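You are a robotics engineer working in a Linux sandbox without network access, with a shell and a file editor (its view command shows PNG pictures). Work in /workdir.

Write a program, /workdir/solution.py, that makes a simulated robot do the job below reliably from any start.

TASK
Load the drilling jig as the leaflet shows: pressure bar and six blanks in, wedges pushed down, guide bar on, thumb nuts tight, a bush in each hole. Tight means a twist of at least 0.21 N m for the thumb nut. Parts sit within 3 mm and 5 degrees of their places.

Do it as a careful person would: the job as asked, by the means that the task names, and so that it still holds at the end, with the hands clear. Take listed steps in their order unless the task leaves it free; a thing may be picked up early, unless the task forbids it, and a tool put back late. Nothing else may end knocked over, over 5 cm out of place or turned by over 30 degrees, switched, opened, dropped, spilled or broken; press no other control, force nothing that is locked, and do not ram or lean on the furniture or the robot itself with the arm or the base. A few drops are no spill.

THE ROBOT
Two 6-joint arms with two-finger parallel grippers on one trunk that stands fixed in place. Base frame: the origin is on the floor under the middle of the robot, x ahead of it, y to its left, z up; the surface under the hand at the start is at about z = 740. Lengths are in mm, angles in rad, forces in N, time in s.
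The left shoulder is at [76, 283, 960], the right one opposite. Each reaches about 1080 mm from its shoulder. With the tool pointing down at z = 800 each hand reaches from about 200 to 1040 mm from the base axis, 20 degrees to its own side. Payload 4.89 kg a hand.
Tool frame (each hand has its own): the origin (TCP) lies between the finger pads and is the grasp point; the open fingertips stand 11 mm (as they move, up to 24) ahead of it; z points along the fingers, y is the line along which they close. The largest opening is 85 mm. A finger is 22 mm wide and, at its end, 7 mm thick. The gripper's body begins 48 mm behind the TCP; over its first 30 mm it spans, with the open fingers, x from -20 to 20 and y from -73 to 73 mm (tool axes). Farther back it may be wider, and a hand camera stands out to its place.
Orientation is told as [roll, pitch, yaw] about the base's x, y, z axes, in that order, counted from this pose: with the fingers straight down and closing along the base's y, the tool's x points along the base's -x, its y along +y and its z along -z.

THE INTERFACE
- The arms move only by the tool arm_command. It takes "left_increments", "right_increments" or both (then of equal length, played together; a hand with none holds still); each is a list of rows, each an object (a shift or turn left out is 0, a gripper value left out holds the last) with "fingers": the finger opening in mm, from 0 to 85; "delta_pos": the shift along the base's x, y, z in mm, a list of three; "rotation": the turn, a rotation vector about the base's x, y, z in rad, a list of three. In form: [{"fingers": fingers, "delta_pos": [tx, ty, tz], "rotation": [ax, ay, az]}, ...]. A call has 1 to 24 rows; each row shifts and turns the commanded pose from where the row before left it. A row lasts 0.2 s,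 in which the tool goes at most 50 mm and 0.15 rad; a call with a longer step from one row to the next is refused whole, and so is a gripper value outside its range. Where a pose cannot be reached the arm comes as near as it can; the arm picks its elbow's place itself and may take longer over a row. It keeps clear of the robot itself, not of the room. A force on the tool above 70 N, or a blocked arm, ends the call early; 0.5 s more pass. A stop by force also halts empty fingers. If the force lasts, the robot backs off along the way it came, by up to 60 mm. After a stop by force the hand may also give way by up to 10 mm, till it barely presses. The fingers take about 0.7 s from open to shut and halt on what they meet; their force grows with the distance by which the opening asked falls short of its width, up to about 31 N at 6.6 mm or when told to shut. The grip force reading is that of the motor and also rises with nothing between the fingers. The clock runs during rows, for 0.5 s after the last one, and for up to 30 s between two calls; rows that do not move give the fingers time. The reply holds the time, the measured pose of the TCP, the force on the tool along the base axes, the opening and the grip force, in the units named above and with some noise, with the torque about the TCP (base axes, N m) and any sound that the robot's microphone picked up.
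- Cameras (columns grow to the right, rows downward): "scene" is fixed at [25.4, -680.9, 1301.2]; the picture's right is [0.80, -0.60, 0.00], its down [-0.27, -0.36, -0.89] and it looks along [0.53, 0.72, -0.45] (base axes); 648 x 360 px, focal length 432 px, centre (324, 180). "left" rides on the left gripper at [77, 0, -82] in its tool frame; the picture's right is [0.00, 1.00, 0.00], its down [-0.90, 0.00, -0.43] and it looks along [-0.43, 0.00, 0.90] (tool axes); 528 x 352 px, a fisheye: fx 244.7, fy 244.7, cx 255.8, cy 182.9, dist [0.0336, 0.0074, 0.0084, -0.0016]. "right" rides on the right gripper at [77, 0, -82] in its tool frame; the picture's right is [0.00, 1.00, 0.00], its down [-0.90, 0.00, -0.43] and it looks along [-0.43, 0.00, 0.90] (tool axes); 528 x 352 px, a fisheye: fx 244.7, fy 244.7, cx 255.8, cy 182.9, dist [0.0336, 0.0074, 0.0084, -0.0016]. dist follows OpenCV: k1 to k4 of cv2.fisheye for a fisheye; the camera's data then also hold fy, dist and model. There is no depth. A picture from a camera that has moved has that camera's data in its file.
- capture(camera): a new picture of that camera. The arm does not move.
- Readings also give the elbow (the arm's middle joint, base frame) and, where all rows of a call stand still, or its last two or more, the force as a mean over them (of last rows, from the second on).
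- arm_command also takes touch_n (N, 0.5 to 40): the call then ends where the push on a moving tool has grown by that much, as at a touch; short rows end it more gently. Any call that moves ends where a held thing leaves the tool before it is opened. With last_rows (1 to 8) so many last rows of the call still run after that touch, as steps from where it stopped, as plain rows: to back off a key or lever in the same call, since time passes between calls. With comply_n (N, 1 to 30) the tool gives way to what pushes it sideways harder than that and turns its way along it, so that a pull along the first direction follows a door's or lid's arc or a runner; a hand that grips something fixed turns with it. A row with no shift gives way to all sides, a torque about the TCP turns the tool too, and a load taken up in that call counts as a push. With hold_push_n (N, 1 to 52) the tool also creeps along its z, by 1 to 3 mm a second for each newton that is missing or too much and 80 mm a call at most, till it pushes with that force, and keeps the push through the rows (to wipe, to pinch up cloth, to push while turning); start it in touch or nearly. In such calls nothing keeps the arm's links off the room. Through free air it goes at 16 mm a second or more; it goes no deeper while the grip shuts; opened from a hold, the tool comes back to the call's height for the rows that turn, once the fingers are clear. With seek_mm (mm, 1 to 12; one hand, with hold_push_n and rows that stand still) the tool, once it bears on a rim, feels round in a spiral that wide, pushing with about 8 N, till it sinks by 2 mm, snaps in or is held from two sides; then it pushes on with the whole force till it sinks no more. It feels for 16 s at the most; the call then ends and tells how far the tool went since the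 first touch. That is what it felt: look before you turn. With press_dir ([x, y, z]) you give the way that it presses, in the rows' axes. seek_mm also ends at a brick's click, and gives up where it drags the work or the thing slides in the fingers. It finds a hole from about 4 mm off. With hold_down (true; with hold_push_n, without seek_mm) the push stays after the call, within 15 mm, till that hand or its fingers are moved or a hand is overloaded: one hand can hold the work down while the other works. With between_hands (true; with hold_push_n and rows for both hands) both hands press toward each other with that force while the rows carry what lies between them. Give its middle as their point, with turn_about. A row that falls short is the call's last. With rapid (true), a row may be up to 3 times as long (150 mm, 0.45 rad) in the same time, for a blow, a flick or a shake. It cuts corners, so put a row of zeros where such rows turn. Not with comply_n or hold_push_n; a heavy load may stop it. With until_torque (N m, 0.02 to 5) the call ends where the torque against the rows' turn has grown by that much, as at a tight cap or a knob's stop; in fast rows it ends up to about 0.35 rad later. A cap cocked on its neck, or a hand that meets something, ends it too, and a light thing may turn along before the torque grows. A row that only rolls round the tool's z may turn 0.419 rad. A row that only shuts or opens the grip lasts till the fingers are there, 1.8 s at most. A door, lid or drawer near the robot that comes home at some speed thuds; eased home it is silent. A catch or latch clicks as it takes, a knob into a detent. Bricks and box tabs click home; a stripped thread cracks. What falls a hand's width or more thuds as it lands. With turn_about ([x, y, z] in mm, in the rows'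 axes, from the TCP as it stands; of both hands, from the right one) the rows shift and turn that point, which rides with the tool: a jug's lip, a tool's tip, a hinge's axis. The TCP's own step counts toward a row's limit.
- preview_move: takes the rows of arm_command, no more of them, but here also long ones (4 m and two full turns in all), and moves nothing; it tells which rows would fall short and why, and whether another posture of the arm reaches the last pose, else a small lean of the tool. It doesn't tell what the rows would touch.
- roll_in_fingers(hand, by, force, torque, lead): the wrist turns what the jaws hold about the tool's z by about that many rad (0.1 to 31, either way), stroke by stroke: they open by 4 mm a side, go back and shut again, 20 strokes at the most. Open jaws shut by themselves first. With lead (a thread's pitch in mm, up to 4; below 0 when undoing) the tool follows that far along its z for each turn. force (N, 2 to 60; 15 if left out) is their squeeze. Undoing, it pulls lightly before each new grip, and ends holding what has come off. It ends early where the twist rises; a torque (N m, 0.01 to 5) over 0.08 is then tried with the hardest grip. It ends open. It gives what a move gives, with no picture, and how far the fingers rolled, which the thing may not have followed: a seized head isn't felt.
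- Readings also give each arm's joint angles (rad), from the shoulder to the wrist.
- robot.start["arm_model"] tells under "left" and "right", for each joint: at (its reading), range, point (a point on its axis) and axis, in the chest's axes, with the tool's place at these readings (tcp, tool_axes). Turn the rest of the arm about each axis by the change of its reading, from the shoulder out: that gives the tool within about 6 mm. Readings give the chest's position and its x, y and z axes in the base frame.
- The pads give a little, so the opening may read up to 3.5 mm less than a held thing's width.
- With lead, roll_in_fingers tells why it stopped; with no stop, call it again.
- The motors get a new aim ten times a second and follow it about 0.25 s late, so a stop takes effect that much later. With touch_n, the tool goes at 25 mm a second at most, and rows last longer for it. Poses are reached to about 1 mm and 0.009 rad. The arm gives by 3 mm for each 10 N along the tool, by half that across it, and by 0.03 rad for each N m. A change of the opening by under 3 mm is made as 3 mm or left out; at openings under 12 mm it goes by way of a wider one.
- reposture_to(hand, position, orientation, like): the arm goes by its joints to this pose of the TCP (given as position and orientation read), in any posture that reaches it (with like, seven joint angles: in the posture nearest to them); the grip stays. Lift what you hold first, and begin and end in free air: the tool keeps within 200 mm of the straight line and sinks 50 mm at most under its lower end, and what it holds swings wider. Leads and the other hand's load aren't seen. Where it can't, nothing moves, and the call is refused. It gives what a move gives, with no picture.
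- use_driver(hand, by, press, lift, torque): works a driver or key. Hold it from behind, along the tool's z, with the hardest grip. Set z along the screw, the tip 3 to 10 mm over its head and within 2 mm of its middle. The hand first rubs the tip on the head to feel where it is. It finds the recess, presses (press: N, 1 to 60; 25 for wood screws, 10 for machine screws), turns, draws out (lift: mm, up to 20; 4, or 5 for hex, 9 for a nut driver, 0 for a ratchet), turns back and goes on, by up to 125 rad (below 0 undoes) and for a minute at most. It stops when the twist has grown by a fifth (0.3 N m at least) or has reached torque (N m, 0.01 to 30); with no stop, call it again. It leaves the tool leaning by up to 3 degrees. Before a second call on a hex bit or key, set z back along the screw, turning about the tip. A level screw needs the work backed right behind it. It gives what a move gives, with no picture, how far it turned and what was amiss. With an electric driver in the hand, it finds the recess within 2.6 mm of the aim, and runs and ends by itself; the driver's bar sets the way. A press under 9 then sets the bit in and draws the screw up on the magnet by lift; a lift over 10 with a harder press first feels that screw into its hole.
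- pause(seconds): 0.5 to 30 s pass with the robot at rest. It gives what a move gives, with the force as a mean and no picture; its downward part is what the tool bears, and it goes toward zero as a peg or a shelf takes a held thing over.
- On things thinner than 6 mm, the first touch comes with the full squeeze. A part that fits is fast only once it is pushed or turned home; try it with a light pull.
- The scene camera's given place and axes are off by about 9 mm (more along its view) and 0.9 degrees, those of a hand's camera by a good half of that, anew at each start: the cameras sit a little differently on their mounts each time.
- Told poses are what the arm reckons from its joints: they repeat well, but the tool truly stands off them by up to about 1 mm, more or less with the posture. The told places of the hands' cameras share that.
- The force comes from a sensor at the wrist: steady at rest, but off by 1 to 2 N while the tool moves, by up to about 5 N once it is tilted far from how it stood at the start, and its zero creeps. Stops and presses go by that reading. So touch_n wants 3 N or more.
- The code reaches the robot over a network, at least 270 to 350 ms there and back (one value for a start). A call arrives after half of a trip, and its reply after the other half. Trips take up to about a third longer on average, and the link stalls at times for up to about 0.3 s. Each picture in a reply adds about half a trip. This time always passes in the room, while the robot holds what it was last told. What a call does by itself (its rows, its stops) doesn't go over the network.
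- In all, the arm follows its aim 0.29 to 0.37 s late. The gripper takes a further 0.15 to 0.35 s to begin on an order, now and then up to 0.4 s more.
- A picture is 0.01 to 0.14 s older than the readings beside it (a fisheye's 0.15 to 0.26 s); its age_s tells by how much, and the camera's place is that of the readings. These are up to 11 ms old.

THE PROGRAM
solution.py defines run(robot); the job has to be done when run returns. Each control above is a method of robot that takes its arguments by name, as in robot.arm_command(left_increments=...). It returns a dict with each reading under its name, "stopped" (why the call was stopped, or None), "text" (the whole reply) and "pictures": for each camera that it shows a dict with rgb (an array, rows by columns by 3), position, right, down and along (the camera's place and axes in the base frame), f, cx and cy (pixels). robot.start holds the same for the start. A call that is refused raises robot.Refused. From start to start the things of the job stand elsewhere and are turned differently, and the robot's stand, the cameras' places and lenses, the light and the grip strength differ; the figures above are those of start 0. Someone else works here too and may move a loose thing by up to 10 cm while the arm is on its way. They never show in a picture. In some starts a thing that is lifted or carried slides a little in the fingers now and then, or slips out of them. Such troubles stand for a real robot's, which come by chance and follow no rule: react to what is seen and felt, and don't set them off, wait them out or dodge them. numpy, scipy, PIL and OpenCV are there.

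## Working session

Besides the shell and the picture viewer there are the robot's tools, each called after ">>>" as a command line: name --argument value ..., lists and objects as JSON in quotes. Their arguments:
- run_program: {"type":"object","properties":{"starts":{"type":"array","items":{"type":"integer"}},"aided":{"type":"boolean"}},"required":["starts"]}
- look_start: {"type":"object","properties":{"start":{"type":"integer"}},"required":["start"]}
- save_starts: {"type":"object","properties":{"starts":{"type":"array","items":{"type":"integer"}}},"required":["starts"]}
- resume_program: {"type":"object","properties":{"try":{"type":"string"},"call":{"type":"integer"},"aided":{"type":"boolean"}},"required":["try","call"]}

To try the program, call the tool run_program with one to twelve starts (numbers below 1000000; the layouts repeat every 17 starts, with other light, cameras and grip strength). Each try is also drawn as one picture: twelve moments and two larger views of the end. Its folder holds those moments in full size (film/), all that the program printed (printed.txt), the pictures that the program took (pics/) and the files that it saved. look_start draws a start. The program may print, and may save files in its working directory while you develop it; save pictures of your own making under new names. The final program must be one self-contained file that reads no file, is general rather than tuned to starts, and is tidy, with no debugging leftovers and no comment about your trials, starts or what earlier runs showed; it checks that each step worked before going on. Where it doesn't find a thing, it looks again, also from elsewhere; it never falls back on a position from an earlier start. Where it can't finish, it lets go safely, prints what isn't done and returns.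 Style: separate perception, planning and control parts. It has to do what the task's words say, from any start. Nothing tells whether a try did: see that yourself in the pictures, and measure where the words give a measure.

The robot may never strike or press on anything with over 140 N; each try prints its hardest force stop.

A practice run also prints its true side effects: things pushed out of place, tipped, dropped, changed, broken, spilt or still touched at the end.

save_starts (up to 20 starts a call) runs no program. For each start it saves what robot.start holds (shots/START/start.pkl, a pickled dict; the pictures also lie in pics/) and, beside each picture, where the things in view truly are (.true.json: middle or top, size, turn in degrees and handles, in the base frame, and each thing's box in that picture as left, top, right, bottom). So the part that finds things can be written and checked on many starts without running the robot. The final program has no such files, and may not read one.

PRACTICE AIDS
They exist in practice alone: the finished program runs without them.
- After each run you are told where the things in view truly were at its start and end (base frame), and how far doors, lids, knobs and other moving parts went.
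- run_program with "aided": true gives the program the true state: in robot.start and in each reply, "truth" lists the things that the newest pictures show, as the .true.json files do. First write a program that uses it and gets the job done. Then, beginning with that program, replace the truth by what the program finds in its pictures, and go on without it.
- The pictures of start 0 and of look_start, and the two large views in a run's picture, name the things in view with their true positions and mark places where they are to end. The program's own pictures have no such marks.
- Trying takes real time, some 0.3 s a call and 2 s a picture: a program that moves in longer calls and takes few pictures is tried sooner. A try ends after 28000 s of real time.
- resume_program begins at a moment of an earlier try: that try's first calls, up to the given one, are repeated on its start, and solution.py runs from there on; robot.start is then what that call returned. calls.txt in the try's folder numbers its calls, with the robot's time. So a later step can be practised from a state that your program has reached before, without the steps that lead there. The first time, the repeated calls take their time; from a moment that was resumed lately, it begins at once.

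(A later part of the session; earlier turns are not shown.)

View /tmp/slip.png

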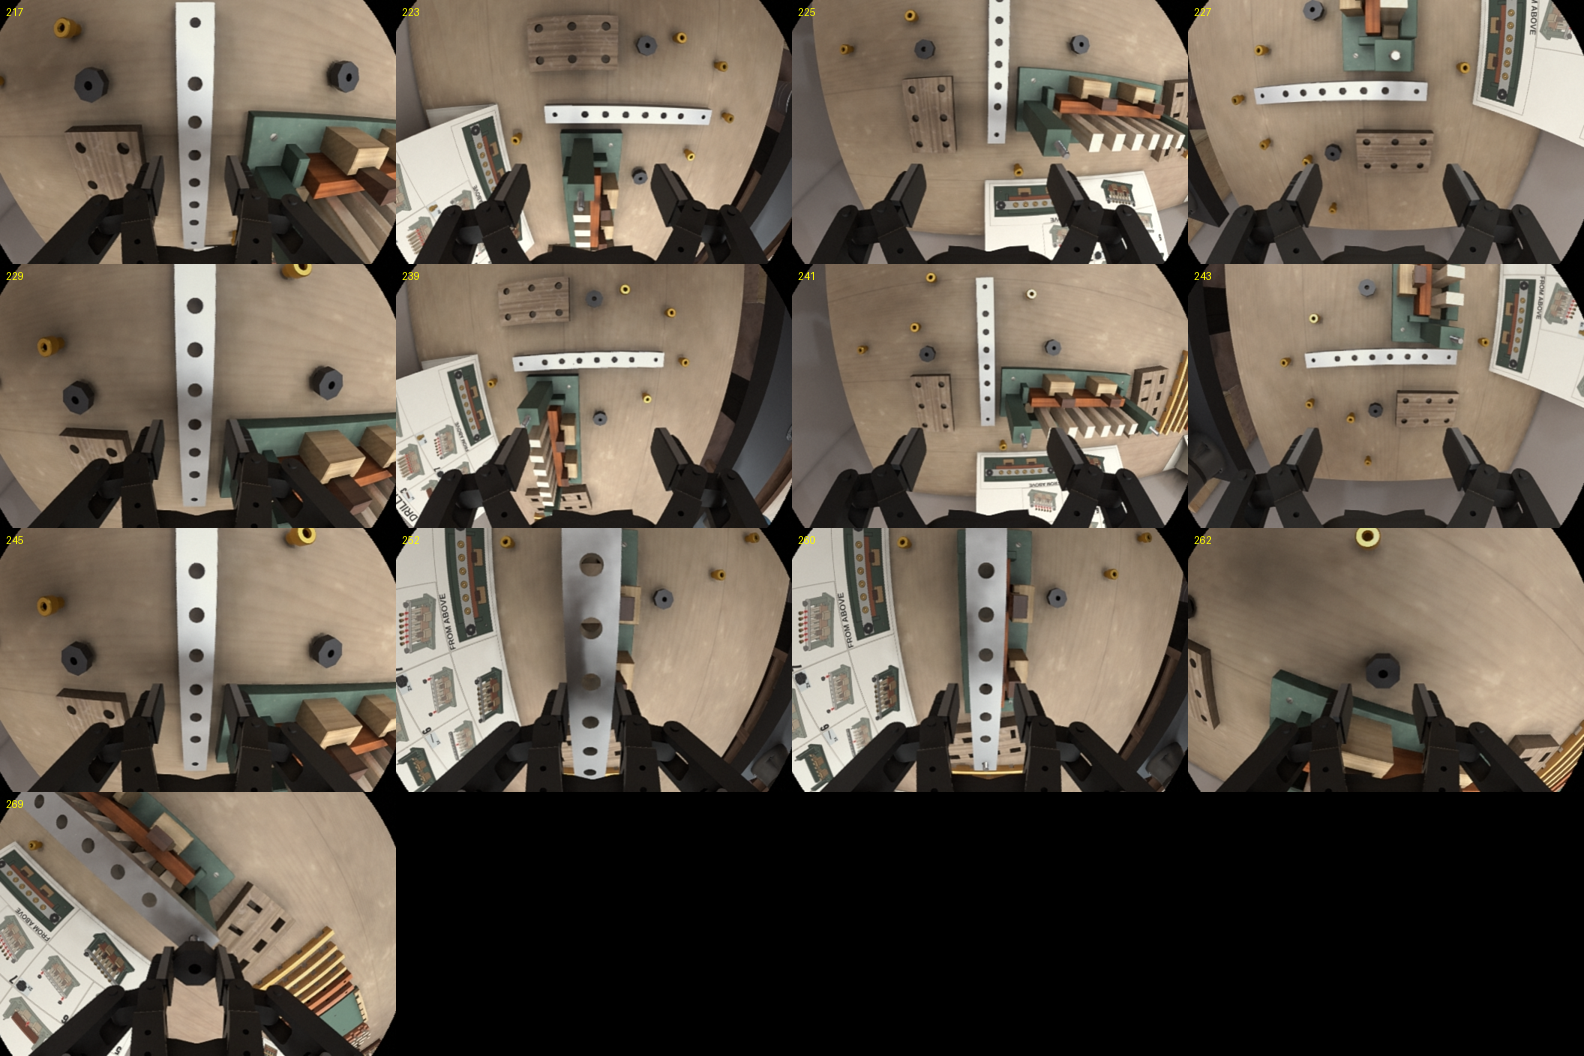

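```bash
cd /workdir && cmp solution.py final_v2.py && echo "identical to final_v2.py" && wc -l solution.py && python3 -m py_compile solution.py && echo compiles; grep -nE "open\(|pickle|np\.load|imread|imwrite|truth|DEBUG" solution.py | head; ls -lt runs | head -5; ls -l --time-style=full-iso solution.py; ls runs/067
```

```text
identical to final_v2.py
1969 solution.py
compiles
total 860
drwxr-xr-x 4 agent agent 4096 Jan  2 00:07 067_start231
drwxr-xr-x 4 agent agent 4096 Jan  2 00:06 067_start229
drwxr-xr-x 4 agent agent 4096 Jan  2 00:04 067_start227
drwxr-xr-x 4 agent agent 4096 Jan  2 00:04 067_start235
-rw-r--r-- 1 agent agent 97414 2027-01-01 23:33:15.416570316 +0000 solution.pyls: cannot access 'runs/067': No such file or directory
```

```bash
cd /workdir && for f in $(find runs/067 -name printed.txt | sort); do echo "== $f"; tail -n 6 "$f" | cut -c1-220; done
```

```text
find: ‘runs/067’: No such file or directory
```

```bash
cd /workdir && for d in runs/067_start*; do echo "== $d"; tail -n 8 "$d/printed.txt" | cut -c1-220; done
```

```text
== runs/067_start224
trouble: the right hand does not hold the bush as it should
== runs/067_start225
== runs/067_start226
== runs/067_start227
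trouble: the right hand does not hold the bush as it should
== runs/067_start228
== runs/067_start229
== runs/067_start230
== runs/067_start231
== runs/067_start232
trouble: the right arm did not arrive: stopped in row 5 (right hand): the held thing left the tool; the commanded pose is now the measured one
trouble: the right arm did not arrive: stopped in row 8 (right hand): the held thing left the tool; the commanded pose is now the measured one
== runs/067_start233
== runs/067_start234
== runs/067_start235
```

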